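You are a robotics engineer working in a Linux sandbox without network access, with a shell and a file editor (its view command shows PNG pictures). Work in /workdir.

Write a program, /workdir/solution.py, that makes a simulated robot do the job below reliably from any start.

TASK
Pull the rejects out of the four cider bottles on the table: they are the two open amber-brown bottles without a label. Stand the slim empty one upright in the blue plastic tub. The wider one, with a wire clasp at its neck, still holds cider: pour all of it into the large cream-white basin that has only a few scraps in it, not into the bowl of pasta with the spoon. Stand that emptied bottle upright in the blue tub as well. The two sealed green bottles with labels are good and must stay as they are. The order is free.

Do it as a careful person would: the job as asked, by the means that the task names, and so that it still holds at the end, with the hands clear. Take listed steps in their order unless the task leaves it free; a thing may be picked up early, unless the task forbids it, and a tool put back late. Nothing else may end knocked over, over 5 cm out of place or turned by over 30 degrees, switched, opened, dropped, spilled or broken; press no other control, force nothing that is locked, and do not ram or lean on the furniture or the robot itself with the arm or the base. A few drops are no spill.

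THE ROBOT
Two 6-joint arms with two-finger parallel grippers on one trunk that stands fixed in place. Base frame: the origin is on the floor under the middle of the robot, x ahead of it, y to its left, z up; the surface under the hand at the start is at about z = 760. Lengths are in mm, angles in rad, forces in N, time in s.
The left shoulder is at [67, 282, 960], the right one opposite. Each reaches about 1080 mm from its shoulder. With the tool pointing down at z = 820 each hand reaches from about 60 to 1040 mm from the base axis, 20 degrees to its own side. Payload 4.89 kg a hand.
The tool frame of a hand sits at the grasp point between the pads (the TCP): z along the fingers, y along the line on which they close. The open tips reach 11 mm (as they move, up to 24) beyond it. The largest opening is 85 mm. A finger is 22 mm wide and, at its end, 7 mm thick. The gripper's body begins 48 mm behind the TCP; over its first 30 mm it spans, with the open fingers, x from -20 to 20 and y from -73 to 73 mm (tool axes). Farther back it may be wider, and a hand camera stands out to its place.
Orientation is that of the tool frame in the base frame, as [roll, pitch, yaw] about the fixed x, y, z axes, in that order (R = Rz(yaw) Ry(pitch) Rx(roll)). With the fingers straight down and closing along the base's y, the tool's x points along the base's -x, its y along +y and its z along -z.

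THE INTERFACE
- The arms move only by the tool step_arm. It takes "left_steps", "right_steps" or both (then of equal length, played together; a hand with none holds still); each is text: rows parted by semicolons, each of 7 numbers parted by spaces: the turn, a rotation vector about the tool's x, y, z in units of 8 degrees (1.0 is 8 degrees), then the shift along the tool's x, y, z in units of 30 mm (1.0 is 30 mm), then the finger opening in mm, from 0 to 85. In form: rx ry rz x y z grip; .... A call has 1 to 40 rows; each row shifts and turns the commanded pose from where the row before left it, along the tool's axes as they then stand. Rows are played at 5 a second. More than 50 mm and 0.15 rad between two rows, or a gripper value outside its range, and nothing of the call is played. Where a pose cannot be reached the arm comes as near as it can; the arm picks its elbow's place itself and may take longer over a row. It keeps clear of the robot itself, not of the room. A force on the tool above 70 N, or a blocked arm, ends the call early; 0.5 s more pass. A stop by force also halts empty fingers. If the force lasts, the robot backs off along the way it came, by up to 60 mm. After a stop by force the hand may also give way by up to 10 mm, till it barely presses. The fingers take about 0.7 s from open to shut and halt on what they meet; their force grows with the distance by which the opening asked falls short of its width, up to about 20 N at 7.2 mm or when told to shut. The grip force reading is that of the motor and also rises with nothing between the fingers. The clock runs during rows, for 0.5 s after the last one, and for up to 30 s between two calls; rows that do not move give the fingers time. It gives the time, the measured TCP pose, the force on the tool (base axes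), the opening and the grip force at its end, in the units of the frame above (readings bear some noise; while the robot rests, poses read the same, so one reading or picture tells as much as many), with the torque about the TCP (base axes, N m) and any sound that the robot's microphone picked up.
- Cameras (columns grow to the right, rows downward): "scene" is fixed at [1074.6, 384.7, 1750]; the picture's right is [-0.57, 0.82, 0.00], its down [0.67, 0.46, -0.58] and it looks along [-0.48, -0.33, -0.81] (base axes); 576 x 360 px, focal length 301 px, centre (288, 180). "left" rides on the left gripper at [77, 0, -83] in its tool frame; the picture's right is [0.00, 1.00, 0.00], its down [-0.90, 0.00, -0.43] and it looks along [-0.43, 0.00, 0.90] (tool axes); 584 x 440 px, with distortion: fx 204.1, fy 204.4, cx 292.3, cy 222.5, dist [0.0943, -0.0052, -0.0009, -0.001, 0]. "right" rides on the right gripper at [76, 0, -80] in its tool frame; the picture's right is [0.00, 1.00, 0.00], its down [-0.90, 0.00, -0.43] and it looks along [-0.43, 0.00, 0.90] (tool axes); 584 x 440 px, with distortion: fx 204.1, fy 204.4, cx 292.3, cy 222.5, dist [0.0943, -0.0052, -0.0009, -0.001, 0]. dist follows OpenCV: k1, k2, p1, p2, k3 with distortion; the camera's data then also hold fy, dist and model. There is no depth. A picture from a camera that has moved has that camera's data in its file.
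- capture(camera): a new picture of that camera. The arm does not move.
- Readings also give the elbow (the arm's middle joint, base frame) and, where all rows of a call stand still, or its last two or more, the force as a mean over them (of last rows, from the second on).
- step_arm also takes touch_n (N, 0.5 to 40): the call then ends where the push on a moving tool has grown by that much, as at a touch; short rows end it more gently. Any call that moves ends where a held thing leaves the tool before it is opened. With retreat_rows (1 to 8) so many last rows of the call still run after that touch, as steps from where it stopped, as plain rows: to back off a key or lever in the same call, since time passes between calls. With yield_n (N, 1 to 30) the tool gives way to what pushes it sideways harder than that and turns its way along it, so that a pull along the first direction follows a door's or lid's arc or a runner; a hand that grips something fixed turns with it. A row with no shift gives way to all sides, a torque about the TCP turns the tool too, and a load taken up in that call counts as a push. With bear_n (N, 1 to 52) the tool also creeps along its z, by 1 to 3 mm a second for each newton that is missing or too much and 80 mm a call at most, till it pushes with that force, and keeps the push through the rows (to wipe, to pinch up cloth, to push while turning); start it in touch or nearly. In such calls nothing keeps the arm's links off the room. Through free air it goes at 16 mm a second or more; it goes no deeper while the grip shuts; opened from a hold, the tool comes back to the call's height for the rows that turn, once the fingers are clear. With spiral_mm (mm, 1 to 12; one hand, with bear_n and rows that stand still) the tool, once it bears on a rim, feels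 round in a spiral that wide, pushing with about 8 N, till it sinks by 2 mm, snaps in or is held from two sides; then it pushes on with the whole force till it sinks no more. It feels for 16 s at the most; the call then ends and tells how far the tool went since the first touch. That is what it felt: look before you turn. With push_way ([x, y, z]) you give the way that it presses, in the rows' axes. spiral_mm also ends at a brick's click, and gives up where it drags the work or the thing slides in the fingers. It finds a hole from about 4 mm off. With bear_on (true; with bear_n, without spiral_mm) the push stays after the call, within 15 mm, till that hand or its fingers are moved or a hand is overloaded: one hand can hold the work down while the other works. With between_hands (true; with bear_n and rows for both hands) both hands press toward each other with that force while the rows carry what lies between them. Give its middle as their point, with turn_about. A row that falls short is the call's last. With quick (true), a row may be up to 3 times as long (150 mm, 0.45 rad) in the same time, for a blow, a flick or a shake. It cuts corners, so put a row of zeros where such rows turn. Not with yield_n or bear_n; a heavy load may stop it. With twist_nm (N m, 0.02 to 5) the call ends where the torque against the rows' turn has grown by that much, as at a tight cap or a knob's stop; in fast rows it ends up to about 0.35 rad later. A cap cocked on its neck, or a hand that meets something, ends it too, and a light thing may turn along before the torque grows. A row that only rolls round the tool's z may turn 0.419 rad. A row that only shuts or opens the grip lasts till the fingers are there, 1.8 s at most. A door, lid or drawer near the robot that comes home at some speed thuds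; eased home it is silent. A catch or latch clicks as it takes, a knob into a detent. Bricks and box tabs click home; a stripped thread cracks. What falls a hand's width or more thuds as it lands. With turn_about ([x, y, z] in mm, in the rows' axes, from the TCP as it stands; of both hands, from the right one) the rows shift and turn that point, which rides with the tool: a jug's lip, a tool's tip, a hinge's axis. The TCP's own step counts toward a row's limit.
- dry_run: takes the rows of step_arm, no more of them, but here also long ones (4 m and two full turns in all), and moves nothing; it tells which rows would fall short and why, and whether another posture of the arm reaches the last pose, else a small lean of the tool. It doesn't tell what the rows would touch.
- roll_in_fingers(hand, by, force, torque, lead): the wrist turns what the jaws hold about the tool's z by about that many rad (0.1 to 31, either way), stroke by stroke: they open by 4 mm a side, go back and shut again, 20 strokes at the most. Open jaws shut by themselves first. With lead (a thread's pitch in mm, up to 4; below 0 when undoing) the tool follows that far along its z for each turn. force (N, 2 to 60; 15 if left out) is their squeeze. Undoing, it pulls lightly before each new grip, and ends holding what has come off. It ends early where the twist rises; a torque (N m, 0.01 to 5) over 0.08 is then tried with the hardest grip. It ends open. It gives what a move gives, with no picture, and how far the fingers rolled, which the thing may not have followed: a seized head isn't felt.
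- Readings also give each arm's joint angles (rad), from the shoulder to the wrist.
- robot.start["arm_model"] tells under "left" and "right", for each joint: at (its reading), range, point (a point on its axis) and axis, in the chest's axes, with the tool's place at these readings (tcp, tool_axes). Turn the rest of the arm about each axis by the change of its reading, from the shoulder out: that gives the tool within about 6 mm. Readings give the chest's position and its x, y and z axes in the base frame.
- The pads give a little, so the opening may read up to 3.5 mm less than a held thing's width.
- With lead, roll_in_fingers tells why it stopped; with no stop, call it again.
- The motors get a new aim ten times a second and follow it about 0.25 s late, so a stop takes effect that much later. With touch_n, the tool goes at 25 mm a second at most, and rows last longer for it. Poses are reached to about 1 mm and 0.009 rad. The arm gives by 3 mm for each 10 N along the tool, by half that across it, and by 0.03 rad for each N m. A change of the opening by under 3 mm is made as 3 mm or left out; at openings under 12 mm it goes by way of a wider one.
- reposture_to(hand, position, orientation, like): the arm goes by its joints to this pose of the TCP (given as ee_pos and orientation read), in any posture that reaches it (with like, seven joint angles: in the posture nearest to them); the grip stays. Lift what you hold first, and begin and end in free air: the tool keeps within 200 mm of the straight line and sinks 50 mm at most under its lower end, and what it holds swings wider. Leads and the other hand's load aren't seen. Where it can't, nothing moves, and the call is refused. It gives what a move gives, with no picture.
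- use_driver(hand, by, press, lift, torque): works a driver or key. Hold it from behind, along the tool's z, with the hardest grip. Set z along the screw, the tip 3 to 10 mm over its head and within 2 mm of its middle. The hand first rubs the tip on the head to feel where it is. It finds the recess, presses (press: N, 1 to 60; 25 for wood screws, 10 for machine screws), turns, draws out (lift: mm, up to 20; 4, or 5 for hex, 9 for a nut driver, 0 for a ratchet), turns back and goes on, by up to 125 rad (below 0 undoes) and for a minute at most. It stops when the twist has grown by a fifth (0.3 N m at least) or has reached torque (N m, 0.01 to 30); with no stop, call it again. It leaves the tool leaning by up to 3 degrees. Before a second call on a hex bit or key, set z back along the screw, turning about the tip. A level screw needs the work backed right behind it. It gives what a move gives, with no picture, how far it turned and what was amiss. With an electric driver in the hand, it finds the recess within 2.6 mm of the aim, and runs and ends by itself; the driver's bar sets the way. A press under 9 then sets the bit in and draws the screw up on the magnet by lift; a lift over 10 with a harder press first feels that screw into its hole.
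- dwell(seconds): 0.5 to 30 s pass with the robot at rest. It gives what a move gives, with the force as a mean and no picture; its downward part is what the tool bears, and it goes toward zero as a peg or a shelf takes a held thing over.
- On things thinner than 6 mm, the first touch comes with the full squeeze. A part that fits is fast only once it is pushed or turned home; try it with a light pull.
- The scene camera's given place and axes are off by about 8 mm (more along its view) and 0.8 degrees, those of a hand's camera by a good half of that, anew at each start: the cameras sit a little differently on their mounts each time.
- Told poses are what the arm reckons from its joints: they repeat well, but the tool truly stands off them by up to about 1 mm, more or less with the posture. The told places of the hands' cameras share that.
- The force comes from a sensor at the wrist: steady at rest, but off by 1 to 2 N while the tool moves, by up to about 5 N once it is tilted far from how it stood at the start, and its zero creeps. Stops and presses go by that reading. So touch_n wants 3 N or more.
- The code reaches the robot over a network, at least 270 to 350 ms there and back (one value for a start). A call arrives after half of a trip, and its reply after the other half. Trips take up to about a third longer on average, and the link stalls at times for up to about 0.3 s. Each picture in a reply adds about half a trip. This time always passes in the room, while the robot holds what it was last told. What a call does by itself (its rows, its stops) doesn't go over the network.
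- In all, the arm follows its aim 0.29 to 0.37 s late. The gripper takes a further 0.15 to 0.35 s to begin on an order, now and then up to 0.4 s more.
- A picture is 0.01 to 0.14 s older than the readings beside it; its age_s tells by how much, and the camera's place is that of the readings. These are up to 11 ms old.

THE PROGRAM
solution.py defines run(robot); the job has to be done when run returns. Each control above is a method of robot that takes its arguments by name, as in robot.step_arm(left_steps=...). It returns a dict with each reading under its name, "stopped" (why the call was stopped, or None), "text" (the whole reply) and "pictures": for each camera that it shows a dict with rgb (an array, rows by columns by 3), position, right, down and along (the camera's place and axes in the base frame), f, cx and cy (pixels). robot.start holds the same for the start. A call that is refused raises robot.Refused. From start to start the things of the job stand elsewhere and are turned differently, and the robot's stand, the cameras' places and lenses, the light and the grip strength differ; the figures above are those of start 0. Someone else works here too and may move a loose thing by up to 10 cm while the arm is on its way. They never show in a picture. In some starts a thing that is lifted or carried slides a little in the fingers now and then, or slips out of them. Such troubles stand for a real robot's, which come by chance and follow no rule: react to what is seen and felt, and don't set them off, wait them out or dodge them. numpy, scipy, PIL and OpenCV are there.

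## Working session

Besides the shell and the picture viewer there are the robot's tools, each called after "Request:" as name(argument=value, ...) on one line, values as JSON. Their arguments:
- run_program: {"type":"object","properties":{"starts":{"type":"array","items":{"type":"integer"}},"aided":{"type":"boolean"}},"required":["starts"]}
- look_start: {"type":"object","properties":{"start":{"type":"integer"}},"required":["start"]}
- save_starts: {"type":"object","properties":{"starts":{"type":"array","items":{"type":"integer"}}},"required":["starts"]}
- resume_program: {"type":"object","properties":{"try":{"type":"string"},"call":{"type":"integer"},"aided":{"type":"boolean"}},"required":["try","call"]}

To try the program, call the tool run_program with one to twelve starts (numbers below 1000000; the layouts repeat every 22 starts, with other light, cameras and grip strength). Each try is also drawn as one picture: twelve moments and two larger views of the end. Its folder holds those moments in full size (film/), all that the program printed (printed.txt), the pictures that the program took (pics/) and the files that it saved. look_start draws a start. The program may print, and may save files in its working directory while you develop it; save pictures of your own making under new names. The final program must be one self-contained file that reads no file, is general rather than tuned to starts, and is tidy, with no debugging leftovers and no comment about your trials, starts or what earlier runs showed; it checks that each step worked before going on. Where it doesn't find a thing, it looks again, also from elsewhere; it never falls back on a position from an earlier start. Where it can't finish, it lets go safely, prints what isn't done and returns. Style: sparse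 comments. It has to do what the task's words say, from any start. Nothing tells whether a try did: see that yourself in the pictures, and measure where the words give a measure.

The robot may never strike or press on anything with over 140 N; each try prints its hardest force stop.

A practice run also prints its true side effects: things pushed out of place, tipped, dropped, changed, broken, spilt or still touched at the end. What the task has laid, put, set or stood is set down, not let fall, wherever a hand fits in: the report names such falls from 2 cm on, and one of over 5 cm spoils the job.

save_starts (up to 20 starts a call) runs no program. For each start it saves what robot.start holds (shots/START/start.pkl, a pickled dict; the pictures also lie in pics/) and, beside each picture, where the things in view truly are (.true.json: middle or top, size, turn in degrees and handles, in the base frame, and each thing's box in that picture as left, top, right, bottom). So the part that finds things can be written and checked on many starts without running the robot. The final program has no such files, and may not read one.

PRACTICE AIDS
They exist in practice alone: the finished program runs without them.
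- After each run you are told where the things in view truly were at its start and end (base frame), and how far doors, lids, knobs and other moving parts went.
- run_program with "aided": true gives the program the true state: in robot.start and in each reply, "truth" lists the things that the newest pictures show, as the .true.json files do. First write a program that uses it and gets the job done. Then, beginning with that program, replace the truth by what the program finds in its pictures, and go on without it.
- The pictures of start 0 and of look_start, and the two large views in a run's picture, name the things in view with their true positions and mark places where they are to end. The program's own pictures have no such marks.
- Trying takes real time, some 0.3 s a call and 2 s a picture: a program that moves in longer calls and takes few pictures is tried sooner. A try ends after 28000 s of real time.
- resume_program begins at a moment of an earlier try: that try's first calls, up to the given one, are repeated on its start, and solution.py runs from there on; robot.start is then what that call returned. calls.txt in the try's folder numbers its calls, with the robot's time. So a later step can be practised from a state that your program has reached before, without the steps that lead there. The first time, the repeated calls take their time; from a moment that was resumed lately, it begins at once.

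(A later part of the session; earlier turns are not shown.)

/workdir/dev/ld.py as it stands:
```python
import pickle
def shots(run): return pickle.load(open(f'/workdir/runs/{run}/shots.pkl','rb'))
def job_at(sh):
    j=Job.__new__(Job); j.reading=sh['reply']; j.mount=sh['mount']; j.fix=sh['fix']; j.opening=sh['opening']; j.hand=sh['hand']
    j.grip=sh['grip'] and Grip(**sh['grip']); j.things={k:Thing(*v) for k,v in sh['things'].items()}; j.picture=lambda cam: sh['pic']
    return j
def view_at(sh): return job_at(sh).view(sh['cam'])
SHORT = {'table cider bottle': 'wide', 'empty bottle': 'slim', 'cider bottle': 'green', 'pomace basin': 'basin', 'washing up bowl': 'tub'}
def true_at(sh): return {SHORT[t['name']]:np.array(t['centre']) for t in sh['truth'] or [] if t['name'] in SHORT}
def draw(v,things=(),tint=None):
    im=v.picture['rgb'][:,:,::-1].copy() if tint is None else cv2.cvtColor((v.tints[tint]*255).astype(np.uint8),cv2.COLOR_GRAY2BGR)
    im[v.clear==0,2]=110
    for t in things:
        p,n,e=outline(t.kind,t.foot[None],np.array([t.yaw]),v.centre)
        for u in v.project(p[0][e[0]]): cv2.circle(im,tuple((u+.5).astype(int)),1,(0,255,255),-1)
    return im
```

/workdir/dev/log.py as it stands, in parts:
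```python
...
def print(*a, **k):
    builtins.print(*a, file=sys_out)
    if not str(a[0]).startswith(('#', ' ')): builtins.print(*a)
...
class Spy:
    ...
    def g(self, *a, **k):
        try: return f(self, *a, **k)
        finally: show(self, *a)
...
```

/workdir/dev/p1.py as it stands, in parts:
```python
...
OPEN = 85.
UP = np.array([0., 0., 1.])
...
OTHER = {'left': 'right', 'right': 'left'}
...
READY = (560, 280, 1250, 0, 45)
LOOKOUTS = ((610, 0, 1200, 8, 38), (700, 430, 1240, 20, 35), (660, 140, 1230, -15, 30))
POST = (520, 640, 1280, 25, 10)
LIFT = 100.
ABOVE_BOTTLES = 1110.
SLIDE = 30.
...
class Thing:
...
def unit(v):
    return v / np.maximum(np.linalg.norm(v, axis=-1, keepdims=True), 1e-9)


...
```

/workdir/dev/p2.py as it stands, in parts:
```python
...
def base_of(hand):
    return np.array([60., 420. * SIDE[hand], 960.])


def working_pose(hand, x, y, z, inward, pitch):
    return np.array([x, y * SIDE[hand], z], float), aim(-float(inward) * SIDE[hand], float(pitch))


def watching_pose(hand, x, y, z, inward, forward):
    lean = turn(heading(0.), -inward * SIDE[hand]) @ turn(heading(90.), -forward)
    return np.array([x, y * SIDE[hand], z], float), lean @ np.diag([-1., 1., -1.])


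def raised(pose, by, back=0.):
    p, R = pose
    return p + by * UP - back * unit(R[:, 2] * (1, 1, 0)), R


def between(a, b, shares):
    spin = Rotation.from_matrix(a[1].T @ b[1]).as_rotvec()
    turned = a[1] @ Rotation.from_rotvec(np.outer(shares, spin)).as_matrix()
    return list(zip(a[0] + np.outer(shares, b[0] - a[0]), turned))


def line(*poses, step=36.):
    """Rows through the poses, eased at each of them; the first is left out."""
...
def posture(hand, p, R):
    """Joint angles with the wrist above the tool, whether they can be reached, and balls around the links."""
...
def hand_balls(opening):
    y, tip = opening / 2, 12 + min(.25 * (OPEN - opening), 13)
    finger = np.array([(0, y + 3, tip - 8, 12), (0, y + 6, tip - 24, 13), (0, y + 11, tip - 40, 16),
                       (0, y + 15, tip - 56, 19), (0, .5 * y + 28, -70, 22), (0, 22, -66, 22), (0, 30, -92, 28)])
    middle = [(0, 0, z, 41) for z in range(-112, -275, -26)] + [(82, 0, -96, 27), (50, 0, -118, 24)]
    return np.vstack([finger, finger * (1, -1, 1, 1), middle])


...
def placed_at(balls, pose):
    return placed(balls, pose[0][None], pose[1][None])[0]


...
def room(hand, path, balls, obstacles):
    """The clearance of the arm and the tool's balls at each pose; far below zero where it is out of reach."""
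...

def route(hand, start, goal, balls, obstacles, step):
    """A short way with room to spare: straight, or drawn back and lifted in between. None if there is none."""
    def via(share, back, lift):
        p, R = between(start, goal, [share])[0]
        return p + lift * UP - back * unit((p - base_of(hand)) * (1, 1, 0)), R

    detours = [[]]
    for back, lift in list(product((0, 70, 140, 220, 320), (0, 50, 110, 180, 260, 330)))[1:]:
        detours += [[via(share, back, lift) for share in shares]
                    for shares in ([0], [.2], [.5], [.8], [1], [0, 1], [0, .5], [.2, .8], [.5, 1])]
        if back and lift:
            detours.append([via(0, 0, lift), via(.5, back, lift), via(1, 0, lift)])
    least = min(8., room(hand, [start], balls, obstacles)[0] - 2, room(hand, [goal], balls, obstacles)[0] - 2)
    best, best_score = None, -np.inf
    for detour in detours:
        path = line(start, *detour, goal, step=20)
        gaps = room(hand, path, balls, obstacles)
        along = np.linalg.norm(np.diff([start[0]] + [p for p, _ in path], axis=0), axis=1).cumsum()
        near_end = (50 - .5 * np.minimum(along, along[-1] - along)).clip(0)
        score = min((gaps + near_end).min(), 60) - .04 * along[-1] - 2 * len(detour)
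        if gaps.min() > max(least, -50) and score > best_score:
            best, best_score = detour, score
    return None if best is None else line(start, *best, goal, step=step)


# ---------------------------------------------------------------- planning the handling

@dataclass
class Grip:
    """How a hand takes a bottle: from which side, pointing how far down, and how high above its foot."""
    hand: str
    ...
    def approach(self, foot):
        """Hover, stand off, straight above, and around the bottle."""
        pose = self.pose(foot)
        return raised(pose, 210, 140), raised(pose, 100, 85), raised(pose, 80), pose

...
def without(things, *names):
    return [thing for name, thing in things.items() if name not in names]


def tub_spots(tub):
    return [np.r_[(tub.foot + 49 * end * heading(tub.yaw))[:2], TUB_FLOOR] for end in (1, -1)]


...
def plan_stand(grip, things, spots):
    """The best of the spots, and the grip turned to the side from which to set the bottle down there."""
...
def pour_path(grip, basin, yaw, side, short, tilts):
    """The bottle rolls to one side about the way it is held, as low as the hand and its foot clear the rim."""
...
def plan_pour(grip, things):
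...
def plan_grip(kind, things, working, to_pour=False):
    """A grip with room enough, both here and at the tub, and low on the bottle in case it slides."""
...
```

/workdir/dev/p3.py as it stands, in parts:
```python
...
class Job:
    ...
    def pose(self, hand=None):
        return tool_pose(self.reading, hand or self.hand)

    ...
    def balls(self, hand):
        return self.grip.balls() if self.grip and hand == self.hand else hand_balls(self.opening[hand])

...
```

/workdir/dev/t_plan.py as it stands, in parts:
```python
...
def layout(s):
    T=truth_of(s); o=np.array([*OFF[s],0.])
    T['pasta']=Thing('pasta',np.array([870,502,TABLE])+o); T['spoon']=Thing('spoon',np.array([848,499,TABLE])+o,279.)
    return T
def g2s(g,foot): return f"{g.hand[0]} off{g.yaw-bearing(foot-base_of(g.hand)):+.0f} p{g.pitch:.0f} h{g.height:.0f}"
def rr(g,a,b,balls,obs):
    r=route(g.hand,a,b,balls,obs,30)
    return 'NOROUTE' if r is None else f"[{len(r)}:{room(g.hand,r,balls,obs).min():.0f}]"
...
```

Request:
run_program(starts=[20,8,12], aided=true)

```text
start 20: the program ran to its end; ended at 205 s after 76 calls; force stops 0; side effects: none; picture: runs/014_start20/film.png
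truly, at the start (base frame, mm): empty bottle middle [951.0, 26.0, 879.0], turned -69.0 degrees; washing up bowl middle [647.0, 132.0, 807.0], turned 84.0 degrees; table cider bottle middle [994.0, 288.0, 885.0], turned -90.0 degrees; pomace basin middle [650.0, -238.0, 811.0], turned 93.0 degrees; cider bottle middle [923.0, 172.0, 908.0], turned 180.0 degrees; cider bottle middle [920.0, -111.0, 908.0], turned -170.0 degrees
truly, at the end (base frame, mm): empty bottle middle [650.0, 181.0, 885.0], turned -57.0 degrees; washing up bowl middle [646.0, 126.0, 807.0], turned 84.0 degrees; table cider bottle middle [640.0, 78.0, 891.0], turned -112.0 degrees; pomace basin middle [650.0, -238.0, 811.0], turned 93.0 degrees; cider bottle middle [923.0, 172.0, 908.0], turned 180.0 degrees; cider bottle middle [920.0, -111.0, 908.0], turned -170.0 degrees; table cider bottle wire bail middle [640.0, 78.0, 1019.0], turned to 0.0 degrees (shut 0.0, open 105.0)
truly, parts that move: table cider bottle wire bail turns from 0 (shut) to 105 (open) degrees: 0 at the start, 0 to 0 on the way, 0 at the end
Done.
real 699

start 8: the program ran to its end; ended at 206 s after 76 calls; force stops 0; side effects: none; picture: runs/014_start8/film.png
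truly, at the start (base frame, mm): empty bottle middle [900.0, 19.0, 879.0], turned 60.0 degrees; washing up bowl middle [654.0, -27.0, 808.0], turned -95.0 degrees; table cider bottle middle [1090.0, 460.0, 885.0], turned 136.0 degrees; pomace basin middle [620.0, -344.0, 811.0], turned -176.0 degrees; cider bottle middle [862.0, 177.0, 908.0], turned -23.0 degrees; cider bottle middle [860.0, -100.0, 908.0], turned 30.0 degrees
truly, at the end (base frame, mm): empty bottle middle [653.0, -77.0, 887.0], turned 86.0 degrees; washing up bowl middle [655.0, -28.0, 808.0], turned -94.0 degrees; table cider bottle middle [657.0, 26.0, 891.0], turned 100.0 degrees; pomace basin middle [620.0, -344.0, 811.0], turned -176.0 degrees; cider bottle middle [862.0, 177.0, 908.0], turned -23.0 degrees; cider bottle middle [860.0, -100.0, 908.0], turned 30.0 degrees; table cider bottle wire bail middle [658.0, 27.0, 1019.0], turned to 0.0 degrees (shut 0.0, open 105.0)
truly, parts that move: table cider bottle wire bail turns from 0 (shut) to 105 (open) degrees: 0 at the start, 0 to 0 on the way, 0 at the end
Done.
real 712

start 12: the program ran to its end; ended at 128 s after 43 calls; force stops 0; side effects: none; picture: runs/014_start12/film.png
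truly, at the start (base frame, mm): empty bottle middle [912.0, -38.0, 879.0], turned 175.0 degrees; washing up bowl middle [676.0, -15.0, 807.0], turned -4.0 degrees; table cider bottle middle [994.0, 238.0, 885.0], turned -90.0 degrees; pomace basin middle [678.0, -411.0, 811.0], turned 11.0 degrees; cider bottle middle [936.0, 77.0, 908.0], turned -28.0 degrees; cider bottle middle [932.0, -163.0, 908.0], turned -179.0 degrees; table fork middle [641.0, 287.0, 768.0], turned -85.0 degrees; check place mat middle [686.0, 83.0, 762.0], its own corners [[539.0, 312.0, 762.0], [543.0, -130.0, 762.0], [829.0, -135.0, 763.0], [826.0, 301.0, 762.0]], 100% lying open
truly, at the end (base frame, mm): empty bottle middle [912.0, -38.0, 879.0], turned 175.0 degrees; washing up bowl middle [676.0, -15.0, 807.0], turned -4.0 degrees; table cider bottle middle [995.0, 236.0, 885.0], turned -95.0 degrees; pomace basin middle [678.0, -411.0, 811.0], turned 11.0 degrees; cider bottle middle [936.0, 77.0, 908.0], turned -28.0 degrees; cider bottle middle [932.0, -163.0, 908.0], turned -179.0 degrees
truly, parts that move: table cider bottle wire bail turns from 0 (shut) to 105 (open) degrees: 0 at the start, 0 to 0 on the way, 0 at the end
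Trying again: there is no free way for the arm
Trying again: there is no free way for the arm
Trying again: there is no free way for the arm
Trying again: there is no free way for the arm
Trying again: there is no free way for the arm
Trying again: there is no free way for the arm
Trying again: there is no free way for the arm
Trying again: there is no free way for the arm
Trying again: there is no free way for the arm
Trying again: there is no free way for the arm
Trying again: there is no free way for the arm
Trying again: there is no free way for the arm
Trying again: there is no free way for the arm
Trying again: there is no free way for the arm
Trying again: there is no free way for the arm
Trying again: there is no free way for the arm
Not done: pour the cider into the basin; stand the wide bottle in the tub; stand the slim bottle in the tub
real 356
```

```bash
cd /workdir; cat runs/014_start12/log.txt | sed -E 's/ T=\[[^]]*\]//; s/step_ //' | cut -c1-230 | head -90
```

```text
#1 t=2.5 first_look<g r p=[679.7, -219.6, 1260.3] F=[1.0, 0.0, -0.5] w=85.2 0.1  
      TRUE slim [912.0, -38.0, 879.0] yaw 175.0 tilt 0
      TRUE tub [676.0, -15.0, 807.0] yaw -4.0 tilt 0
      TRUE wide [994.0, 238.0, 885.0] yaw -90.0 tilt 0
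      TRUE basin [678.0, -411.0, 811.0] yaw 11.0 tilt 0
#2 shot 0 right first_look<g
#3 t=7.2 first_look<g r p=[519.5, -640.4, 1278.2] F=[-1.0, 0.0, -0.7] w=85.2 0.0  
#4 shot 1 right first_look<g
#5 t=12.3 repos reposture<work_with r p=[519.7, -640.3, 1278.2] F=[-1.0, -0.3, 0.0] w=85.2 0.0  
#6 shot 2 left first_look<g
#7 t=15.8 first_look<g l p=[608.9, 0.1, 1198.2] F=[-2.8, 0.8, -0.2] w=85.2 0.1  
#8 shot 3 left first_look<g
#9 shot 4 scene first_look<g
   things basin(675,-408 0.76) pasta(922,405 0.56) tub(674,-14,-5d 0.87) spoon(898,401,280d 0.57) green 1(930,76 0.46) green 2(930,-161 0.41) slim(911,-38 0.74) wide(991,238 0.60)
#10 t=44.8 travel<pick l p=[850.3, 233.8, 1097.2] F=[-4.0, 0.8, 0.0] w=85.2 0.1  
#11 shot 5 scene check_places
#12 shot 6 right check_places
#13 shot 7 left check_places
   fits ba 0.75 pa 0.25 tu 0.64 sp 0.27 gr 0.41 gr 0.41 sl 0.80 wi 0.39 | same ba 0.98 pa 1.00 tu 0.95 gr 0.99 gr 1.00 sl 1.00 wi 1.00
#14 t=48.5 close_in<g l p=[904.8, 236.9, 988.6] F=[-3.3, 1.6, -0.2] w=85.2 0.1  
#15 shot 8 scene check_places
#16 shot 9 right check_places
#17 shot 10 left check_places
   fits ba 0.78 pa 0.20 tu 0.64 sp 0.23 gr 0.44 gr 0.42 sl 0.79 wi 0.40 | same ba 1.00 pa 1.00 tu 1.00 gr 1.00 gr 1.00 sl 1.00 wi 1.00
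   there [994.1 236.6 760. ] core 0.96 edges 0.54
#18 t=52.0 close_in<g l p=[991.7, 236.1, 967.8] F=[-3.7, 1.4, 0.2] w=85.2 0.1  
#19 shot 11 scene check_places
#20 shot 12 right check_places
#21 shot 13 left check_places
   fits ba 0.80 pa 0.18 tu 0.64 sp 0.06 gr 0.38 gr 0.42 sl 0.78 wi 0.34 | same ba 1.00 pa 1.00 tu 0.99 gr 1.00 gr 1.00 sl 1.00 wi 1.00
   there [994.2 236.2 760. ] core 0.96 edges 0.53
#22 t=54.7 close_in<g l p=[992.7, 236.0, 973.6] F=[-3.9, 1.4, -0.1] w=85.2 0.1  
#23 t=59.9 close_in<g l p=[991.8, 236.0, 888.5] F=[-3.5, 1.3, 0.3] w=85.2 0.1  
   grip Grip(hand='left', kind='wide', yaw=np.float64(0.9131134756596975), pitch=20.0, height=128.0) [994.2 236.2 760. ]
#24 t=62.4 set_fingers<pick l p=[991.7, 236.3, 888.9] F=[-3.2, 1.8, 3.0] w=79.6 37.6  
      TRUE wide [994.0, 237.0, 885.0] yaw -91.0 tilt 0
#25 t=65.6 pick<handle l p=[992.1, 236.3, 987.2] F=[-3.5, 0.9, -7.0] w=79.6 37.3  
      TRUE wide held off [0. 0. 3.] tilt off 0
   poured 0.0 (np.float64(-53.3756752243853), 1, 50)
Trying again: there is no free way for the arm
   poured 0.0 (np.float64(-53.3756752243853), 1, 50)
Trying again: there is no free way for the arm
   poured 0.0 (np.float64(-53.3756752243853), 1, 50)
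Trying again: there is no free way for the arm
   poured 0.0 (np.float64(-53.3756752243853), 1, 50)
Trying again: there is no free way for the arm
   poured 0.0 (np.float64(-53.3756752243853), 1, 50)
Trying again: there is no free way for the arm
   poured 0.0 (np.float64(-53.3756752243853), 1, 50)
Trying again: there is no free way for the arm
   poured 0.0 (np.float64(-53.3756752243853), 1, 50)
Trying again: there is no free way for the arm
   poured 0.0 (np.float64(-53.3756752243853), 1, 50)
Trying again: there is no free way for the arm
   poured 0.0 (np.float64(-53.3756752243853), 1, 50)
Trying again: there is no free way for the arm
   poured 0.0 (np.float64(-53.3756752243853), 1, 50)
Trying again: there is no free way for the arm
   poured 0.0 (np.float64(-53.3756752243853), 1, 50)
Trying again: there is no free way for the arm
   poured 0.0 (np.float64(-53.3756752243853), 1, 50)
Trying again: there is no free way for the arm
   poured 0.0 (np.float64(-53.3756752243853), 1, 50)
Trying again: there is no free way for the arm
   poured 0.0 (np.float64(-53.3756752243853), 1, 50)
Trying again: there is no free way for the arm
   poured 0.0 (np.float64(-53.3756752243853), 1, 50)
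Trying again: there is no free way for the arm
   poured 0.0 (np.float64(-53.3756752243853), 1, 50)
Trying again: there is no free way for the arm
#26 t=95.4 travel<stand l p=[992.1, 236.6, 1048.6] F=[-3.6, 1.0, -6.8] w=79.6 37.7  
#27 shot 14 scene check_places
#28 shot 15 right check_places
   fits ba 0.77 pa 0.18 tu 0.64 sp 0.10 gr 0.31 gr 0.44 sl 0.79 wi 0.05 | same ba 1.00 pa 0.83 tu 1.00 gr 0.53 gr 1.00 sl 0.99
#29 t=105.7 stand<leave l p=[993.0, 236.0, 888.9] F=[-2.9, 1.7, -3.4] w=79.6 37.4 stopped in row 30 (left hand): the force on the tool changed by as much as  
#30 t=107.5 set_fingers<stand l p=[993.0, 236.0, 889.0] F=[-3.5, 1.3, -0.1] w=85.2 0.1  
      TRUE wide [995.0, 236.0, 885.0] yaw -95.0 tilt 0
#31 t=109.9 stand<leave l p=[992.5, 235.9, 923.9] F=[-3.2, 1.4, -0.3] w=85.2 0.1  
#32 t=112.1 stand<leave l p=[992.0, 236.1, 1047.7] F=[-3.2, 1.1, -0.3] w=85.2 0.0  
#33 t=113.5 set_fingers<recover l p=[992.1, 236.1, 1048.0] F=[-3.3, 0.8, -0.6] w=85.2 0.1  
#34 t=115.5 recover<leave l p=[992.6, 236.4, 1095.1] F=[-3.3, 1.0, -0.7] w=85.2 0.1  
#35 shot 16 scene recover
#36 shot 17 right recover
#37 shot 18 left recover
   fits ba 0.77 pa 0.17 tu 0.64 sp 0.14 gr 0.40 gr 0.43 sl 0.78 wi 0.28 | same ba 1.00 pa 0.88 tu 1.00 gr 0.68 gr 1.00 sl 1.00 wi 0.89
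#38 t=122.1 travel<look_for l p=[560.9, 281.2, 1250.8] F=[-2.0, 0.5, -0.3] w=85.2 0.0  
#39 shot 19 scene look_for
#40 shot 20 right look_for
#41 shot 21 left look_for
   fits ba 0.75 pa 0.37 tu 0.73 sp 0.29 gr 0.38 gr 0.39 sl 0.76 wi 0.45 | same ba 1.00 pa 1.00 tu 0.98 gr 0.99 gr 1.00 sl 1.00 wi 1.00
```

View /workdir/runs/014_start12/film.png

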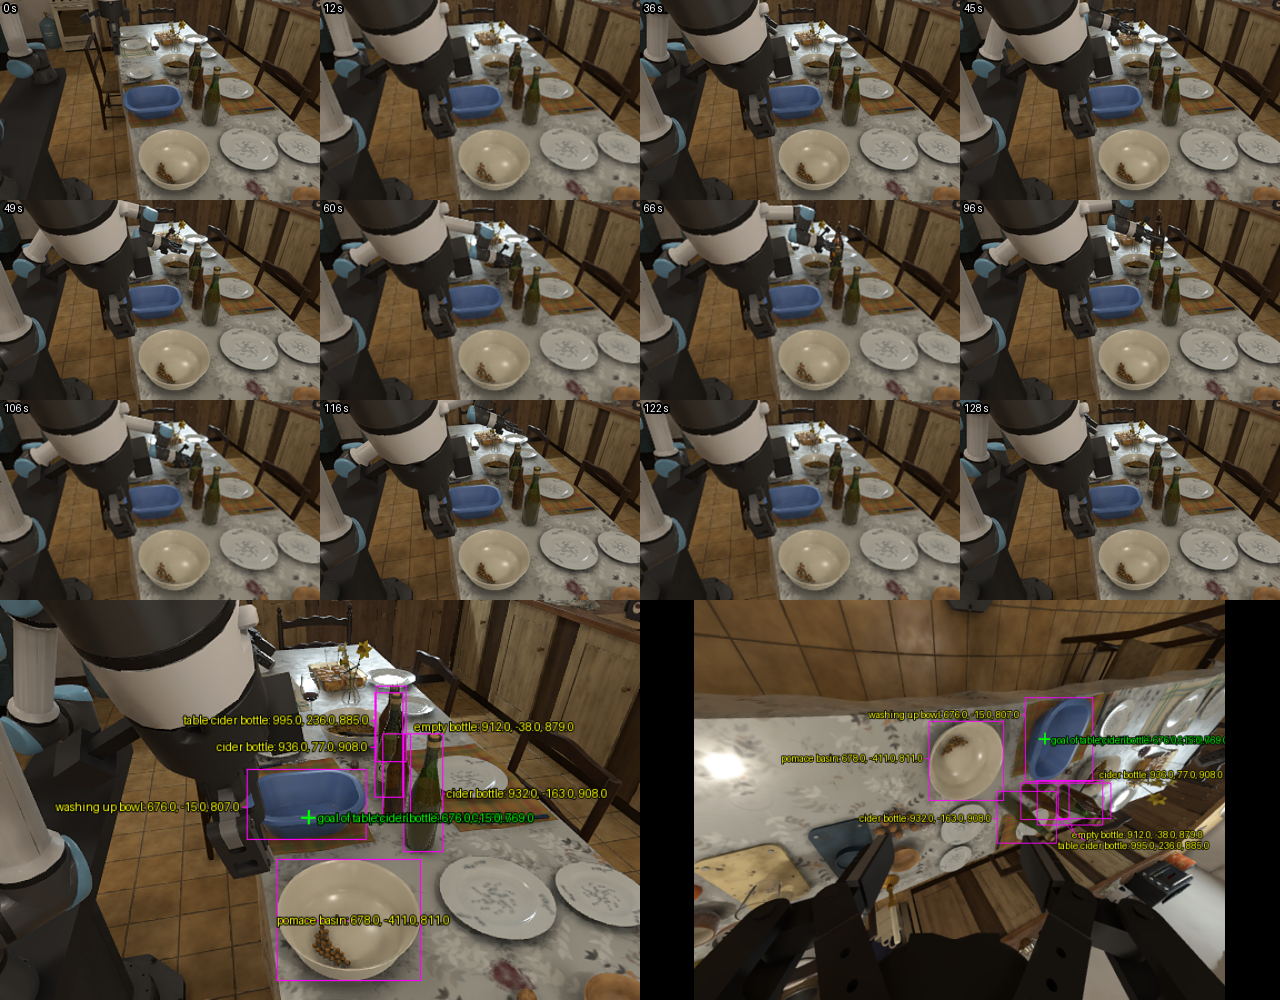

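```bash
cd /workdir/dev; cat > t10.py <<'EOF'
exec(open('p1.py').read()+open('p2.py').read()+open('p3.py').read()+open('ld.py').read())
S=shots('014_start12'); j=job_at(S[14]); g=j.grip; T=j.things
start=(np.array([992.1,236.3,987.2]),j.pose()[1])
gap,way=plan_pour(g,T); print(gap,way)
goal=pour_path(g,T['basin'],*way,[0])[0]; print(goal[0])
obs=without(T,'wide')+[placed_at(j.balls('right'),j.pose('right'))]
for nm,ps in (('start',start),('goal',goal)):
    print(nm,[ (getattr(o,'kind','arm'),round(room('left',[ps],g.balls(),[o])[0],1)) for o in obs], posture('left',ps[0][None],ps[1][None])[0].round(2))
print(route('left',start,goal,g.balls(),obs,28) is None)
def via(share, back, lift):
    p, R = between(start, goal, [share])[0]
    return p + lift * UP - back * unit((p - base_of('left')) * (1, 1, 0)), R
for d in ([via(0,0,110),via(.5,220,110),via(1,0,110)],[via(0,220,110),via(1,220,110)],[via(0,320,50),via(1,320,50)],[via(.2,320,110),via(.8,320,110)]):
    path=line(start,*d,goal,step=20); print(room('left',path,g.balls(),obs).round().astype(int))
EOF
python3 t10.py; grep -n "poured\|grip G" ../runs/011_start12/log.txt; cat t_plan.py
```

```text
20.0 (np.float64(-53.3756752243853), 1, 50)
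[ 531.61142901 -365.32594264 1063.        ]
start [('basin', np.float64(49.2)), ('pasta', np.float64(24.8)), ('tub', np.float64(49.2)), ('spoon', np.float64(17.3)), ('green', np.float64(49.2)), ('green', np.float64(49.2)), ('slim', np.float64(49.2)), ('arm', np.float64(49.2))] [[ 0.05  0.99 -0.    0.65 -0.28 -1.57  0.  ]]
goal [('basin', np.float64(27.1)), ('pasta', np.float64(125.0)), ('tub', np.float64(125.0)), ('spoon', np.float64(125.0)), ('green', np.float64(125.0)), ('green', np.float64(125.0)), ('slim', np.float64(125.0)), ('arm', np.float64(125.0))] [[ 0.87  0.85 -0.    0.72 -0.35 -1.51 -0.02]]
False
[ 17  17  21  30  40  51  60  54  49  44  42  41  44  49  57  59  63  70
  79  90  99  97  96  95  95  96  97  98 100 101 102 103 104 105 106 107
 108 110 111 112 114 116 117 119 121 124 130 138 147 151 145 140 137 135
 134 133 133 134 134 135 123 108  90  71  54  38  27]
[  8  -4 -17 -25 -23 -10   7  25  43  58  68  77  87  95 102 109 116 125
 135 140 132 125 117 111 105 100  97  95  96  98 100 103 105 108 110 113
 115 118 120 123 126 131 137 143 151 158 167 175 183 190 197 194 191 188
 184 167 150 133 115  98  83  68  55  43  34  27]
[  8  -4 -17 -30 -43 -30 -12   6  11  17  25  34  45  56  67  79  90  96
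  98  99 101 102 104 106 109 108  97  87  77  68  61  56  53  52  52  54
  57  62  68  74  82  90  98 106 114 123 131 140 148 156 163 160 156 153
 150 147 146 145 146 148 142 125 109  93  79  66  55  45  37  31  27]
[  7  -5 -18 -32 -40 -29 -12   6  25  44  63  75  88 102 116 118 119 120
 122 124 125 127 129 131 133 129 124 120 117 114 112 112 113 115 118 122
 126 132 137 144 149 155 159 155 150 145 140 135 131 127 125 123 123 124
 126 130 131 115 100  87  74  62  53  44  37  31  27]
34:   grip Grip(hand='left', kind='wide', yaw=np.float64(0.743242685681059), pitch=20.0, height=134.0) [997.2 236.4 760. ]
73:   grip Grip(hand='left', kind='wide', yaw=np.float64(14.007682324543811), pitch=20.0, height=134.0) [998.5 253.1 760. ]
101:   poured 0.9 (np.float64(-62.37462437583479), 1, 25)
132:   grip Grip(hand='left', kind='slim', yaw=np.float64(-34.223198799813446), pitch=10.0, height=206.0) [912.3 -38.9 760. ]
exec(open('p1.py').read()+open('p2.py').read()+open('load.py').read())
from multiprocessing import Pool
OFF={0:(0,0),1:(0,-50),2:(50,0),3:(0,-50),4:(0,0),5:(0,-50),6:(0,-100),7:(0,0),8:(0,-50),9:(0,-50),10:(0,-50),11:(50,-50),12:(50,-100),13:(50,-50),14:(0,-100),15:(0,0),16:(0,-100),17:(0,-50),18:(0,-100),19:(50,-50),20:(50,-50),21:(50,0)}
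def layout(s):
    T=truth_of(s); o=np.array([*OFF[s],0.])
    T['pasta']=Thing('pasta',np.array([870,502,TABLE])+o); T['spoon']=Thing('spoon',np.array([848,499,TABLE])+o,279.)
    return T
def g2s(g,foot): return f"{g.hand[0]} off{g.yaw-bearing(foot-base_of(g.hand)):+.0f} p{g.pitch:.0f} h{g.height:.0f}"
def rr(g,a,b,balls,obs):
    r=route(g.hand,a,b,balls,obs,30)
    return 'NOROUTE' if r is None else f"[{len(r)}:{room(g.hand,r,balls,obs).min():.0f}]"
def f(s):
    T=layout(s%22); t=time.time(); o=f'{s:2d}'
    if s>=22:
        rng=np.random.default_rng(s); k=('wide','slim','tub','basin')[s//22%4-1]; Rr={'wide':40,'slim':30,'tub':135,'basin':130}[k]
        for _ in range(200):
            f0=T[k].foot+rng.uniform(40,100)*heading(rng.uniform(0,360))
            if f0[0]>500+Rr*.6 and all(distance(x,(f0+60*UP)[None])[0]>Rr+12 for n,x in T.items() if n!=k and n!='spoon'): T[k]=replace(T[k],foot=f0); o+=f' {k}{f0[:2].round()}'; break
    for kind in ('wide','slim'):
        sc,g=plan_grip(kind,T,"left",kind=="wide")
        if g is None: return o+' NOGRIP'
        foot=T[kind].foot; ap=g.approach(foot)
        o+=f" | {g2s(g,foot)} s{sc:.0f} gap{room(g.hand,line(*ap),hand_balls(g.opening),without(T,kind)).min():.0f}"
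        at=(np.array([560.,280*SIDE[g.hand],1250]),aim(0.,45.))
        o+=rr(g,at,ap[0],hand_balls(g.opening),without(T))
        at=raised(ap[-1],LIFT)
        if kind=='wide':
            ps,way=plan_pour(g,T); o+=f" pour{ps:.0f} off{way[0]-bearing(T['basin'].foot-base_of(g.hand)):+.0f},{way[1]},{way[2]}"
            p0=pour_path(g,T['basin'],*way,[0])[0]
            o+=rr(g,at,p0,g.balls(),without(T,kind)); at=p0
            spots=tub_spots(T['tub'])
            alt=[]
            for sp in spots:
                alt.append(2*plan_stand(g,T,[sp])[0]+plan_grip('slim',{**T,'wide':Thing('wide',sp)},'left')[0])
            o+=f" alt{np.round(alt)}"; spots=[spots[np.argmax(alt)]]
        else: spots=tub_spots(T['tub'])
        ss,g2,spot=plan_stand(g,T,spots); o+=f" stand{ss:.0f} {g2s(g2,spot)}"
        o+=rr(g,at,raised(g2.pose(spot),160),g.balls(),without(T,kind))
        T[kind]=Thing(kind,spot)
    return o+f" {time.time()-t:.0f}s"
if __name__=='__main__':
  with Pool(2) as p:
    for o in p.imap(f,eval(sys.argv[1])): print(o,flush=True)
```

```bash
cd /workdir/dev; sed -i 's/^start=.*/start=(np.array([992.1,236.3,987.2]),aim(.913,20.))/' t10.py; python3 t10.py; grep -n "left_orientation" ../runs/014_start12/calls.txt | head -3; sed -n 20,28p ../runs/014_start12/calls.txt | cut -c1-300
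```

```text
20.0 (np.float64(-53.3756752243853), 1, 50)
[ 531.61142901 -365.32594264 1063.        ]
start [('basin', np.float64(49.2)), ('pasta', np.float64(24.1)), ('tub', np.float64(49.2)), ('spoon', np.float64(17.3)), ('green', np.float64(49.2)), ('green', np.float64(49.2)), ('slim', np.float64(49.2)), ('arm', np.float64(49.2))] [[ 0.07  1.01 -0.    0.62 -0.29 -1.66  0.03]]
goal [('basin', np.float64(27.1)), ('pasta', np.float64(125.0)), ('tub', np.float64(125.0)), ('spoon', np.float64(125.0)), ('green', np.float64(125.0)), ('green', np.float64(125.0)), ('slim', np.float64(125.0)), ('arm', np.float64(125.0))] [[ 0.87  0.85 -0.    0.72 -0.35 -1.51 -0.02]]
True
[   17    17    21    30    41    51 -1000    54    49    45    42    41
    44    49    58    59    64    70    80    91   100    97    96    95
    95    96    97    98   100   101   102   103   104   105   106   107
   108   110   111   112   114   116   117   119   121   124   130   138
   147   151   145   140   137   135   134   133   133   134   134   135
   123   108    90    71    54    38    27]
[  8  -4 -17 -25 -22  -9   7  25  44  58  67  77  86  95 102 109 116 125
 135 141 133 125 118 111 105 100  97  95  96  98 100 103 105 108 110 113
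 115 118 120 123 126 131 137 143 151 158 166 175 183 190 197 194 191 188
 184 167 150 133 115  98  83  68  55  43  34  27]
[  8  -4 -17 -31 -43 -30 -12   6  10  17  25  34  44  56  67  79  90  96
  98  99 101 102 104 106 109 109  98  87  77  69  62  56  53  52  52  54
  58  62  68  74  82  90  98 106 114 123 131 140 148 156 163 160 156 153
 150 147 146 145 146 148 142 125 109  93  79  66  55  45  37  31  27]
[  7  -5 -18 -32 -40 -29 -12   6  25  44  63  75  88 101 115 118 120 121
 122 124 126 127 129 131 133 129 125 121 117 114 113 112 113 115 118 122
 126 132 137 144 149 155 159 155 150 145 140 135 131 127 125 123 123 124
 126 130 131 115 100  87  74  62  53  44  37  31  27]
20 52.8 s capture
21 53.2 s capture
22 54.7 s step_arm
23 59.9 s step_arm
24 62.4 s step_arm
25 65.6 s step_arm
26 95.4 s step_arm
27 95.7 s capture
28 96.2 s capture
```

```bash
cd /workdir/dev; cp p2.py p2_old_route.py; python3 - <<'EOF'
s=open('p2.py').read()
a=s.index("def route("); b=s.index("# ---------------------------------------------------------------- planning the handling")
s=s[:a]+'''def route(hand, start, goal, balls, obstacles, step):
    """A short way with room to spare, through three poses that may be drawn back and lifted; None if there is none."""
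    def vias(share):
        p, R = between(start, goal, [share])[0]
        back = unit((base_of(hand) - p) * (1, 1, 0))
        poses = [(p + by * back + lift * UP, R) for by, lift in product(*DETOURS)]
        return list(compress(poses, room(hand, poses, balls, obstacles) > least))

    def leg(a, b):
        path = line(a, b, step=24)
        gaps = room(hand, path, balls, obstacles)
        from_ends = cdist([p for p, _ in path], [start[0], goal[0]]).min(1)
        spare = (gaps + (50 - .5 * from_ends).clip(0)).min() if gaps.min() > least else -np.inf
        return spare, np.linalg.norm(b[0] - a[0])

    least = np.clip(room(hand, [start, goal], balls, obstacles).min() - 2, -50, 8)
    if leg(start, goal)[0] >= 60:
        return line(start, goal, step=step)
    stages = [[start], vias(0), vias(.5), vias(1), [goal]]
    if not all(stages):
        return None
    spare, length = np.full(1, 60.), np.zeros(1)
    for here, there in zip(stages, stages[1:]):
        legs = np.array([[leg(a, b) for b in there] for a in here])
        spare, length = np.minimum(spare[..., None], legs[..., 0]), length[..., None] + legs[..., 1]
    best = np.unravel_index(np.argmax(spare - .04 * length), spare.shape)
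    return line(*[stage[i] for stage, i in zip(stages, best)], step=step) if spare[best] > least else None


'''+s[b:]
open('p2.py','w').write(s)
s=open('p1.py').read()
s=s.replace("LIFT = 100.\n","DETOURS = (0, 60, 130, 220, 320), (0, 50, 110, 180, 260, 330)\nLIFT = 100.\n")
open('p1.py','w').write(s)
EOF
cat >> t10.py <<'EOF'
import time; t=time.time(); r=route('left',start,goal,g.balls(),obs,28); print(time.time()-t, len(r), room('left',r,g.balls(),obs).round().astype(int)); print(np.array([p for p,_ in r]).round()[::3])
EOF
python3 t10.py | tail -28; nproc; cat load.py
```

```text
 115 118 120 123 126 131 137 143 151 158 166 175 183 190 197 194 191 188
 184 167 150 133 115  98  83  68  55  43  34  27]
[  8  -4 -17 -31 -43 -30 -12   6  10  17  25  34  44  56  67  79  90  96
  98  99 101 102 104 106 109 109  98  87  77  69  62  56  53  52  52  54
  58  62  68  74  82  90  98 106 114 123 131 140 148 156 163 160 156 153
 150 147 146 145 146 148 142 125 109  93  79  66  55  45  37  31  27]
[  7  -5 -18 -32 -40 -29 -12   6  25  44  63  75  88 101 115 118 120 121
 122 124 126 127 129 131 133 129 125 121 117 114 113 112 113 115 118 122
 126 132 137 144 149 155 159 155 150 145 140 135 131 127 125 123 123 124
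 126 130 131 115 100  87  74  62  53  44  37  31  27]
2.0015175342559814 43 [ 12   9  12  25  42  61  81  99 112 106  93  79  67  56  51  51  58  70
  85 102 112 110 108 106 105 102  99  95  91  86  83  84  90  84  70  58
  49  42  36  32  29  27  27]
[[ 987.  237. 1002.]
 [ 967.  241. 1065.]
 [ 944.  246. 1134.]
 [ 924.  236. 1166.]
 [ 886.  189. 1160.]
 [ 839.  130. 1154.]
 [ 790.   67. 1146.]
 [ 745.   11. 1140.]
 [ 712.  -30. 1135.]
 [ 687.  -77. 1125.]
 [ 654. -140. 1112.]
 [ 616. -210. 1097.]
 [ 579. -278. 1082.]
 [ 547. -337. 1069.]
 [ 532. -365. 1063.]]
2
import pickle,glob,re,os,time,sys
cv2.setNumThreads(0)
DATA=pickle.load(open('/workdir/dev/data.pkl','rb'))
def truth_of(s):
    T={}
    for k,xy,yaw in DATA[s%22]['truth']:
        if k=='green': k='green 2' if 'green 1' in T else 'green 1'
        T[k]=Thing(k.split()[0],np.array([*xy,TABLE]),yaw)
    return T
def surveys():
    fx=pickle.load(open('fx.pkl','rb')) if os.path.exists('fx.pkl') else {}
    out=[]
    for f in glob.glob('/workdir/runs/00[678]_start*/shots.pkl'):
        s=int(re.search(r'start(\d+)',f)[1]); D=pickle.load(open(f,'rb')); st=D['start']
        M={h:told_mount(st,h) for h in SIDE}
        P={h:[st['pictures'][h]]+[x['pic'] for x in D['shots'] if x['cam']==h] for h in SIDE}
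        if s not in fx: fx[s]={h:calibrate_mount(M[h],P[h]) for h in SIDE}
        out.append(dict(s=s,M=M,P=P,F=fx[s],scene=D['shots'][-1],truth=truth_of(s)))
    pickle.dump(fx,open('fx.pkl','wb'))
    return sorted(out,key=lambda d:d['s']%22)
def views_of(d): return [View(p,d['F'][h],d['M'][h]) for h in SIDE for p in d['P'][h]]
def report(T,truth):
    o=''
    for k,t in T.items():
        c=[x for x in truth.values() if x.kind==t.kind]
        if c:
            x=min(c,key=lambda x:apart(x.foot,t.foot)); e=t.foot-x.foot
            o+=f" {k[:2]}({e[0]:+.0f},{e[1]:+.0f}"+(f",{(t.yaw-x.yaw+90)%180-90:+.0f}°" if k=='tub' else '')+f" {t.score:.2f})"
        else: o+=f" {k[:2]}[{t.foot[0]:.0f},{t.foot[1]:.0f}"+(f",{t.yaw:.0f}°" if k=='spoon' else '')+f" {t.score:.2f}]"
    return o
```

```bash
cd /workdir/dev; cat > t_mc.py <<'EOF'
src=open('t_plan.py').read(); exec(src[:src.index('def f(s)')])
def f(n):
    s=n%22; rng=np.random.default_rng(n); T=layout(s); t=time.time(); o=f'{n:3d} L{s:2d}'
    for k in T: T[k]=replace(T[k],foot=T[k].foot+np.r_[rng.normal(0,5 if k in('pasta','spoon') else 3,2),0],yaw=T[k].yaw+rng.normal(0,1.5)*(k in('tub','spoon')))
    at=working_pose('left',*LOOKOUTS[0]); hand='left'
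    def idle(h): return [placed_at(hand_balls(OPEN),watching_pose(OTHER[h],*POST))]
    for kind in ('wide','slim'):
        sc,g=plan_grip(kind,T,hand,kind=="wide")
        if g is None: return o+' NOGRIP'
        if g.hand!=hand: hand=g.hand; at=working_pose(hand,*READY)
        ap=g.approach(T[kind].foot)
        o+=f" | {g2s(g,T[kind].foot)} gap{room(g.hand,line(*ap),hand_balls(g.opening),without(T,kind)).min():.0f}"
        o+=rr(g,at,ap[0],hand_balls(g.opening),without(T)+idle(hand))
        T[kind]=replace(T[kind],foot=T[kind].foot+np.r_[rng.normal(0,3,2),0]); ap=g.approach(T[kind].foot)
        at=raised(ap[-1],LIFT)
        if kind=='wide':
            ps,way=plan_pour(g,T); o+=f" pour{ps:.0f}"
            p0=pour_path(g,T['basin'],*way,[0])[0]
            o+=rr(g,at,p0,g.balls(),without(T,kind)+idle(hand)); at=p0
            spots=tub_spots(T['tub'])
            spots=[max(spots,key=lambda sp:2*plan_stand(g,T,[sp])[0]+plan_grip('slim',{**T,'wide':Thing('wide',sp)},hand)[0])]
        else: spots=tub_spots(T['tub'])
        ss,g2,spot=plan_stand(g,T,spots); o+=f" stand{ss:.0f}"
        goal=raised(g2.pose(spot),160)
        o+=rr(g,at,goal,g.balls(),without(T,kind)+idle(hand)); at=goal
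        T[kind]=Thing(kind,spot+np.r_[rng.normal(0,4,2),0])
    o+=' end'+rr(g,at,working_pose(hand,*READY),hand_balls(g.opening),without(T)+idle(hand))
    return o+f" {time.time()-t:.0f}s"
if __name__=='__main__':
  with Pool(2) as p:
    for o in p.imap(f,eval(sys.argv[1])): print(o,flush=True)
EOF
export OMP_NUM_THREADS=1 OPENBLAS_NUM_THREADS=1; timeout 570 python3 t_mc.py "list(range(66))" > mc.txt; cat mc.txt
```

```text
  0 L 0 | l off+12 p20 h128 gap8[16:60] pour25[47:15] stand20[20:24] | l off+6 p10 h206 gap27[13:11] stand25[22:29] end[10:99] 9s
  1 L 1 | l off+6 p20 h128 gap8[15:94] pour25[42:5] stand20[20:24] | l off-6 p10 h206 gap28[11:12] stand25[36:29] end[10:110] 9s
  2 L 2 | l off+6 p20 h128 gap8[18:116] pour25[42:14] stand20[22:24] | l off-18 p10 h206 gap29[11:12] stand25[30:29] end[9:103] 10s
  3 L 3 | l off+12 p20 h128 gap8[15:106] pour25[41:8] stand20[17:24] | l off+0 p0 h206 gap26[13:10] stand25[29:29] end[11:101] 9s
  4 L 4 | l off-42 p20 h128 gap7[21:114] pour25[38:11] stand20[22:24] | l off-18 p10 h206 gap25[11:11] stand25[34:29] end[9:104] 8s
  5 L 5 | l off+6 p20 h128 gap7[15:67] pour25[46:16] stand20[22:24] | l off-6 p0 h206 gap38[13:12] stand25[20:29] end[11:96] 10s
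  6 L 6 | l off-42 p15 h122 gap6[18:113] pour25[38:14] stand20[22:24] | l off+0 p10 h206 gap22[13:8] stand25[32:29] end[10:108] 8s
  7 L 7 | l off-42 p20 h122 gap6[21:98] pour25[41:10] stand20[18:24] | l off+6 p0 h206 gap27[11:7] stand25[18:29] end[11:99] 8s
  8 L 8 | l off+0 p10 h122 gap23[24:83] pour25[50:24] stand14[17:24] | l off+0 p0 h206 gap50[14:10] stand25[16:29] end[13:101] 10s
  9 L 9 | l off+18 p20 h128 gap8[14:103] pour25[39:11] stand20[22:24] | l off+24 p10 h206 gap20[13:12] stand24[14:16] end[12:84] 8s
 10 L10 | l off+0 p10 h122 gap23[23:124] pour25[47:24] stand14[24:24] | l off+24 p20 h206 gap29[11:9] stand25[35:29] end[8:105] 8s
 11 L11 | l off+12 p20 h128 gap9[16:109] pour25[45:24] stand20[24:24] | l off+18 p10 h206 gap22[14:10] stand25[32:28] end[9:110] 8s
 12 L12 | l off+12 p20 h128 gap8[14:115] pour20[44:18] stand20[22:24] | l off-6 p10 h206 gap20[10:12] stand25[30:29] end[13:105] 11s
 13 L13 | l off+0 p0 h134 gap16[24:130] pour25[47:24] stand7[18:24] | l off-12 p0 h206 gap34[11:20] stand25[30:25] end[11:98] 10s
 14 L14 | l off+0 p15 h122 gap33[21:117] pour25[49:24] stand20[20:24] | l off+0 p0 h206 gap67[13:7] stand25[18:29] end[12:107] 10s
 15 L15 | l off+6 p20 h128 gap7[17:90] pour25[43:23] stand20[21:24] | l off+12 p20 h206 gap39[11:11] stand23[16:26] end[11:84] 9s
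 16 L16 | l off+0 p10 h122 gap23[22:93] pour25[51:24] stand14[23:24] | l off-6 p0 h206 gap28[11:8] stand25[33:29] end[12:111] 11s
 17 L17 | l off+12 p20 h128 gap8[15:124] pour25[40:16] stand20[24:24] | l off+24 p20 h206 gap24[11:15] stand23[29:24] end[10:97] 10s
 18 L18 | l off+18 p20 h128 gap7[13:79] pour25[45:20] stand20[22:24] | l off+24 p10 h206 gap30[14:12] stand23[16:29] end[13:86] 10s
 19 L19 | l off+6 p20 h128 gap7[16:122] pour22[48:18] stand20[22:24] | l off-12 p10 h206 gap27[10:11] stand25[28:29] end[12:100] 11s
 20 L20 | l off+12 p20 h128 gap5[16:75] pour25[39:9] stand20[20:24] | l off-6 p10 h206 gap25[13:11] stand25[20:29] end[9:100] 9s
 21 L21 | l off+6 p20 h128 gap8[17:95] pour25[43:17] stand20[20:24] | l off-12 p0 h206 gap21[11:11] stand25[34:29] end[12:102] 10s
 22 L 0 | l off-42 p20 h122 gap6[21:111] pour25[40:14] stand20[20:24] | l off+0 p10 h206 gap27[13:5] stand24[19:26] end[14:92] 9s
 23 L 1 | l off+18 p20 h128 gap8[14:67] pour25[43:17] stand20[20:24] | l off-6 p0 h206 gap29[11:13] stand25[32:29] end[12:114] 9s
 24 L 2 | l off+12 p20 h128 gap8[17:102] pour25[45:17] stand20[22:24] | l off-18 p0 h206 gap35[11:8] stand25[29:29] end[10:103] 11s
 25 L 3 | l off+6 p20 h128 gap7[15:113] pour25[43:20] stand20[17:24] | l off+0 p0 h206 gap39[13:9] stand25[17:29] end[11:104] 10s
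 26 L 4 | l off-42 p20 h128 gap7[21:114] pour25NOROUTE stand20[22:24] | l off-24 p0 h206 gap33[12:9] stand25[34:27] end[11:103] 9s
 27 L 5 | l off-42 p20 h122 gap6[20:110] pour25[43:10] stand20[22:24] | l off-6 p0 h206 gap48[14:8] stand25[19:29] end[12:97] 10s
 28 L 6 | l off+12 p20 h128 gap8[13:126] pour25[42:22] stand20[22:24] | l off+0 p10 h206 gap23[13:12] stand25[34:25] end[10:104] 11s
 29 L 7 | l off-6 p20 h128 gap9[18:74] pour25[49:12] stand20[18:24] | l off+0 p20 h206 gap25[11:14] stand22[19:23] end[14:94] 8s
 30 L 8 | l off+0 p10 h122 gap23[24:85] pour25[50:24] stand14[17:24] | l off+0 p0 h206 gap40[14:10] stand25[16:28] end[12:102] 13s
 31 L 9 | l off+12 p20 h128 gap9[15:114] pour25[42:24] stand20[22:24] | l off+24 p10 h206 gap15[13:12] stand23[13:17] end[12:84] 12s
 32 L10 | l off+0 p10 h122 gap23[23:124] pour25[47:24] stand14[24:24] | l off-36 p10 h206 gap25[12:7] stand25[35:29] end[10:106] 11s
 33 L11 | l off+18 p20 h128 gap8[15:101] pour25[38:18] stand20[24:24] | l off+18 p10 h206 gap25[14:13] stand25[32:26] end[9:106] 11s
 34 L12 | l off+12 p20 h128 gap8[15:122] pour20[40:11] stand20[22:24] | l off-12 p10 h206 gap22[11:11] stand25[28:29] end[13:106] 12s
 35 L13 | l off+0 p5 h122 gap14[24:124] pour25[47:18] stand5[18:24] | l off-12 p0 h206 gap32[11:10] stand25[29:29] end[11:107] 14s
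 36 L14 | l off+0 p15 h122 gap33[21:121] pour25[50:22] stand20[20:24] | l off+0 p0 h206 gap59[13:8] stand25[20:29] end[12:105] 11s
 37 L15 | l off+6 p20 h128 gap9[16:91] pour25[38:7] stand20[22:24] | l off+12 p20 h206 gap42[11:14] stand23[15:29] end[11:85] 11s
 38 L16 | l off+0 p10 h122 gap23[22:98] pour25[51:24] stand14[22:24] | l off-6 p0 h206 gap27[11:9] stand25[33:29] end[12:106] 12s
 39 L17 | l off+12 p20 h128 gap7[15:126] pour25[40:21] stand20[24:24] | l off+24 p20 h206 gap23[11:13] stand25[27:23] end[10:100] 11s
 40 L18 | l off+12 p20 h128 gap7[13:94] pour25[43:14] stand20[21:24] | l off+24 p10 h206 gap30[11:12] stand23[16:29] end[13:87] 13s
 41 L19 | l off+6 p20 h128 gap8[16:123] pour22[46:16] stand20[23:24] | l off-18 p0 h206 gap25[11:12] stand25[30:29] end[12:101] 14s
 42 L20 | l off+0 p20 h128 gap7[17:96] pour25[39:13] stand20[19:24] | l off-6 p0 h206 gap34[13:12] stand25[32:28] end[10:97] 11s
 43 L21 | l off+12 p20 h128 gap7[17:84] pour25[45:17] stand20[20:24] | l off-12 p0 h206 gap28[11:12] stand25[35:29] end[12:103] 12s
 44 L 0 | l off+6 p20 h128 gap8[16:72] pour25[44:12] stand20[20:24] | l off+6 p10 h206 gap28[13:12] stand25[23:29] end[10:98] 14s
 45 L 1 | l off-36 p20 h122 gap10[19:116] pour25[43:24] stand20[20:24] | l off-6 p0 h206 gap27[11:8] stand25[33:25] end[12:105] 14s
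 46 L 2 | l off+6 p20 h128 gap8[18:113] pour25[47:24] stand20[22:24] | l off-18 p0 h206 gap27[11:13] stand25[32:27] end[10:98] 13s
 47 L 3 | l off+6 p20 h128 gap8[15:113] pour25[41:9] stand20[17:24] | l off+0 p0 h206 gap41[13:10] stand25[20:29] end[11:104] 16s
 48 L 4 | l off-6 p20 h128 gap6[18:112] pour25[43:21] stand20[22:24] | l off-24 p0 h206 gap24[11:13] stand25[34:29] end[11:104] 10s
 49 L 5 | l off+6 p20 h122 gap3[15:70] pour25[46:17] stand20[22:24] | l off-6 p0 h206 gap36[13:4] stand23[19:22] end[15:95] 13s
 50 L 6 | l off-36 p20 h122 gap12[18:117] pour25[39:18] stand20[22:24] | l off+0 p10 h206 gap24[13:6] stand25[32:29] end[10:110] 10s
 51 L 7 | l off-42 p20 h122 gap5[21:97] pour25[42:8] stand20[18:24] | l off+0 p0 h206 gap31[11:7] stand25[19:29] end[11:99] 11s
 52 L 8 | l off+0 p5 h122 gap14[24:87] pour25[50:24] stand5[18:24] | l off+0 p0 h206 gap38[13:11] stand25[16:29] end[12:103] 14s
 53 L 9 | l off+12 p20 h128 gap7[15:118] pour25[39:17] stand20[22:24] | l off+24 p10 h206 gap14[13:13] stand23[15:9] end[12:85] 15s
 54 L10 | l off+0 p15 h122 gap33[23:124] pour25[47:24] stand20[24:24] | l off+24 p20 h206 gap29[11:4] stand25[32:29] end[8:108] 11s
 55 L11 | l off+12 p20 h128 gap8[16:104] pour25[41:19] stand20[24:24] | l off+18 p10 h206 gap22[13:11] stand25[31:29] end[9:112] 10s
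 56 L12 | l off+18 p20 h128 gap8[14:111] pour20[40:11] stand20[22:24] | l off-12 p10 h206 gap19[11:13] stand25[29:29] end[13:104] 12s
 57 L13 | l off+0 p5 h122 gap14[24:124] pour25[47:18] stand5[18:24] | l off-12 p0 h206 gap31[11:10] stand25[30:29] end[11:104] 13s
 58 L14 | l off+0 p15 h122 gap33[21:119] pour25[51:24] stand20[20:24] | l off+0 p0 h206 gap59[13:6] stand25[17:29] end[12:106] 15s
 59 L15 | l off+36 p20 h122 gap6[15:36] pour25[41:11] stand20[21:24] | l off+12 p20 h206 gap35[11:6] stand24[16:29] end[11:85] 12s
 60 L16 | l off+0 p10 h122 gap23[22:97] pour25[51:24] stand14[22:24] | l off-6 p0 h206 gap25[11:5] stand25[33:29] end[12:107] 11s
 61 L17 | l off+6 p20 h128 gap8[15:126] pour25[42:24] stand20[24:24] | l off+24 p20 h206 gap22[11:8] stand25[27:19] end[10:103] 13s
 62 L18 | l off+6 p20 h128 gap8[14:103] pour25[42:10] stand20[22:24] | l off+24 p10 h206 gap31[13:13] stand23[16:29] end[13:86] 10s
 63 L19 | l off+12 p20 h128 gap8[16:109] pour22[48:24] stand20[22:24] | l off-18 p10 h206 gap32[11:12] stand23[29:24] end[12:100] 16s
 64 L20 | l off+6 p20 h128 gap8[16:87] pour25[48:16] stand20[20:24] | l off-6 p0 h206 gap26[13:10] stand25[32:29] end[10:101] 15s
 65 L21 | l off+6 p20 h128 gap7[18:93] pour25[50:24] stand20[20:24] | l off-12 p0 h206 gap31[11:10] stand25[35:29] end[12:103] 13s
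```

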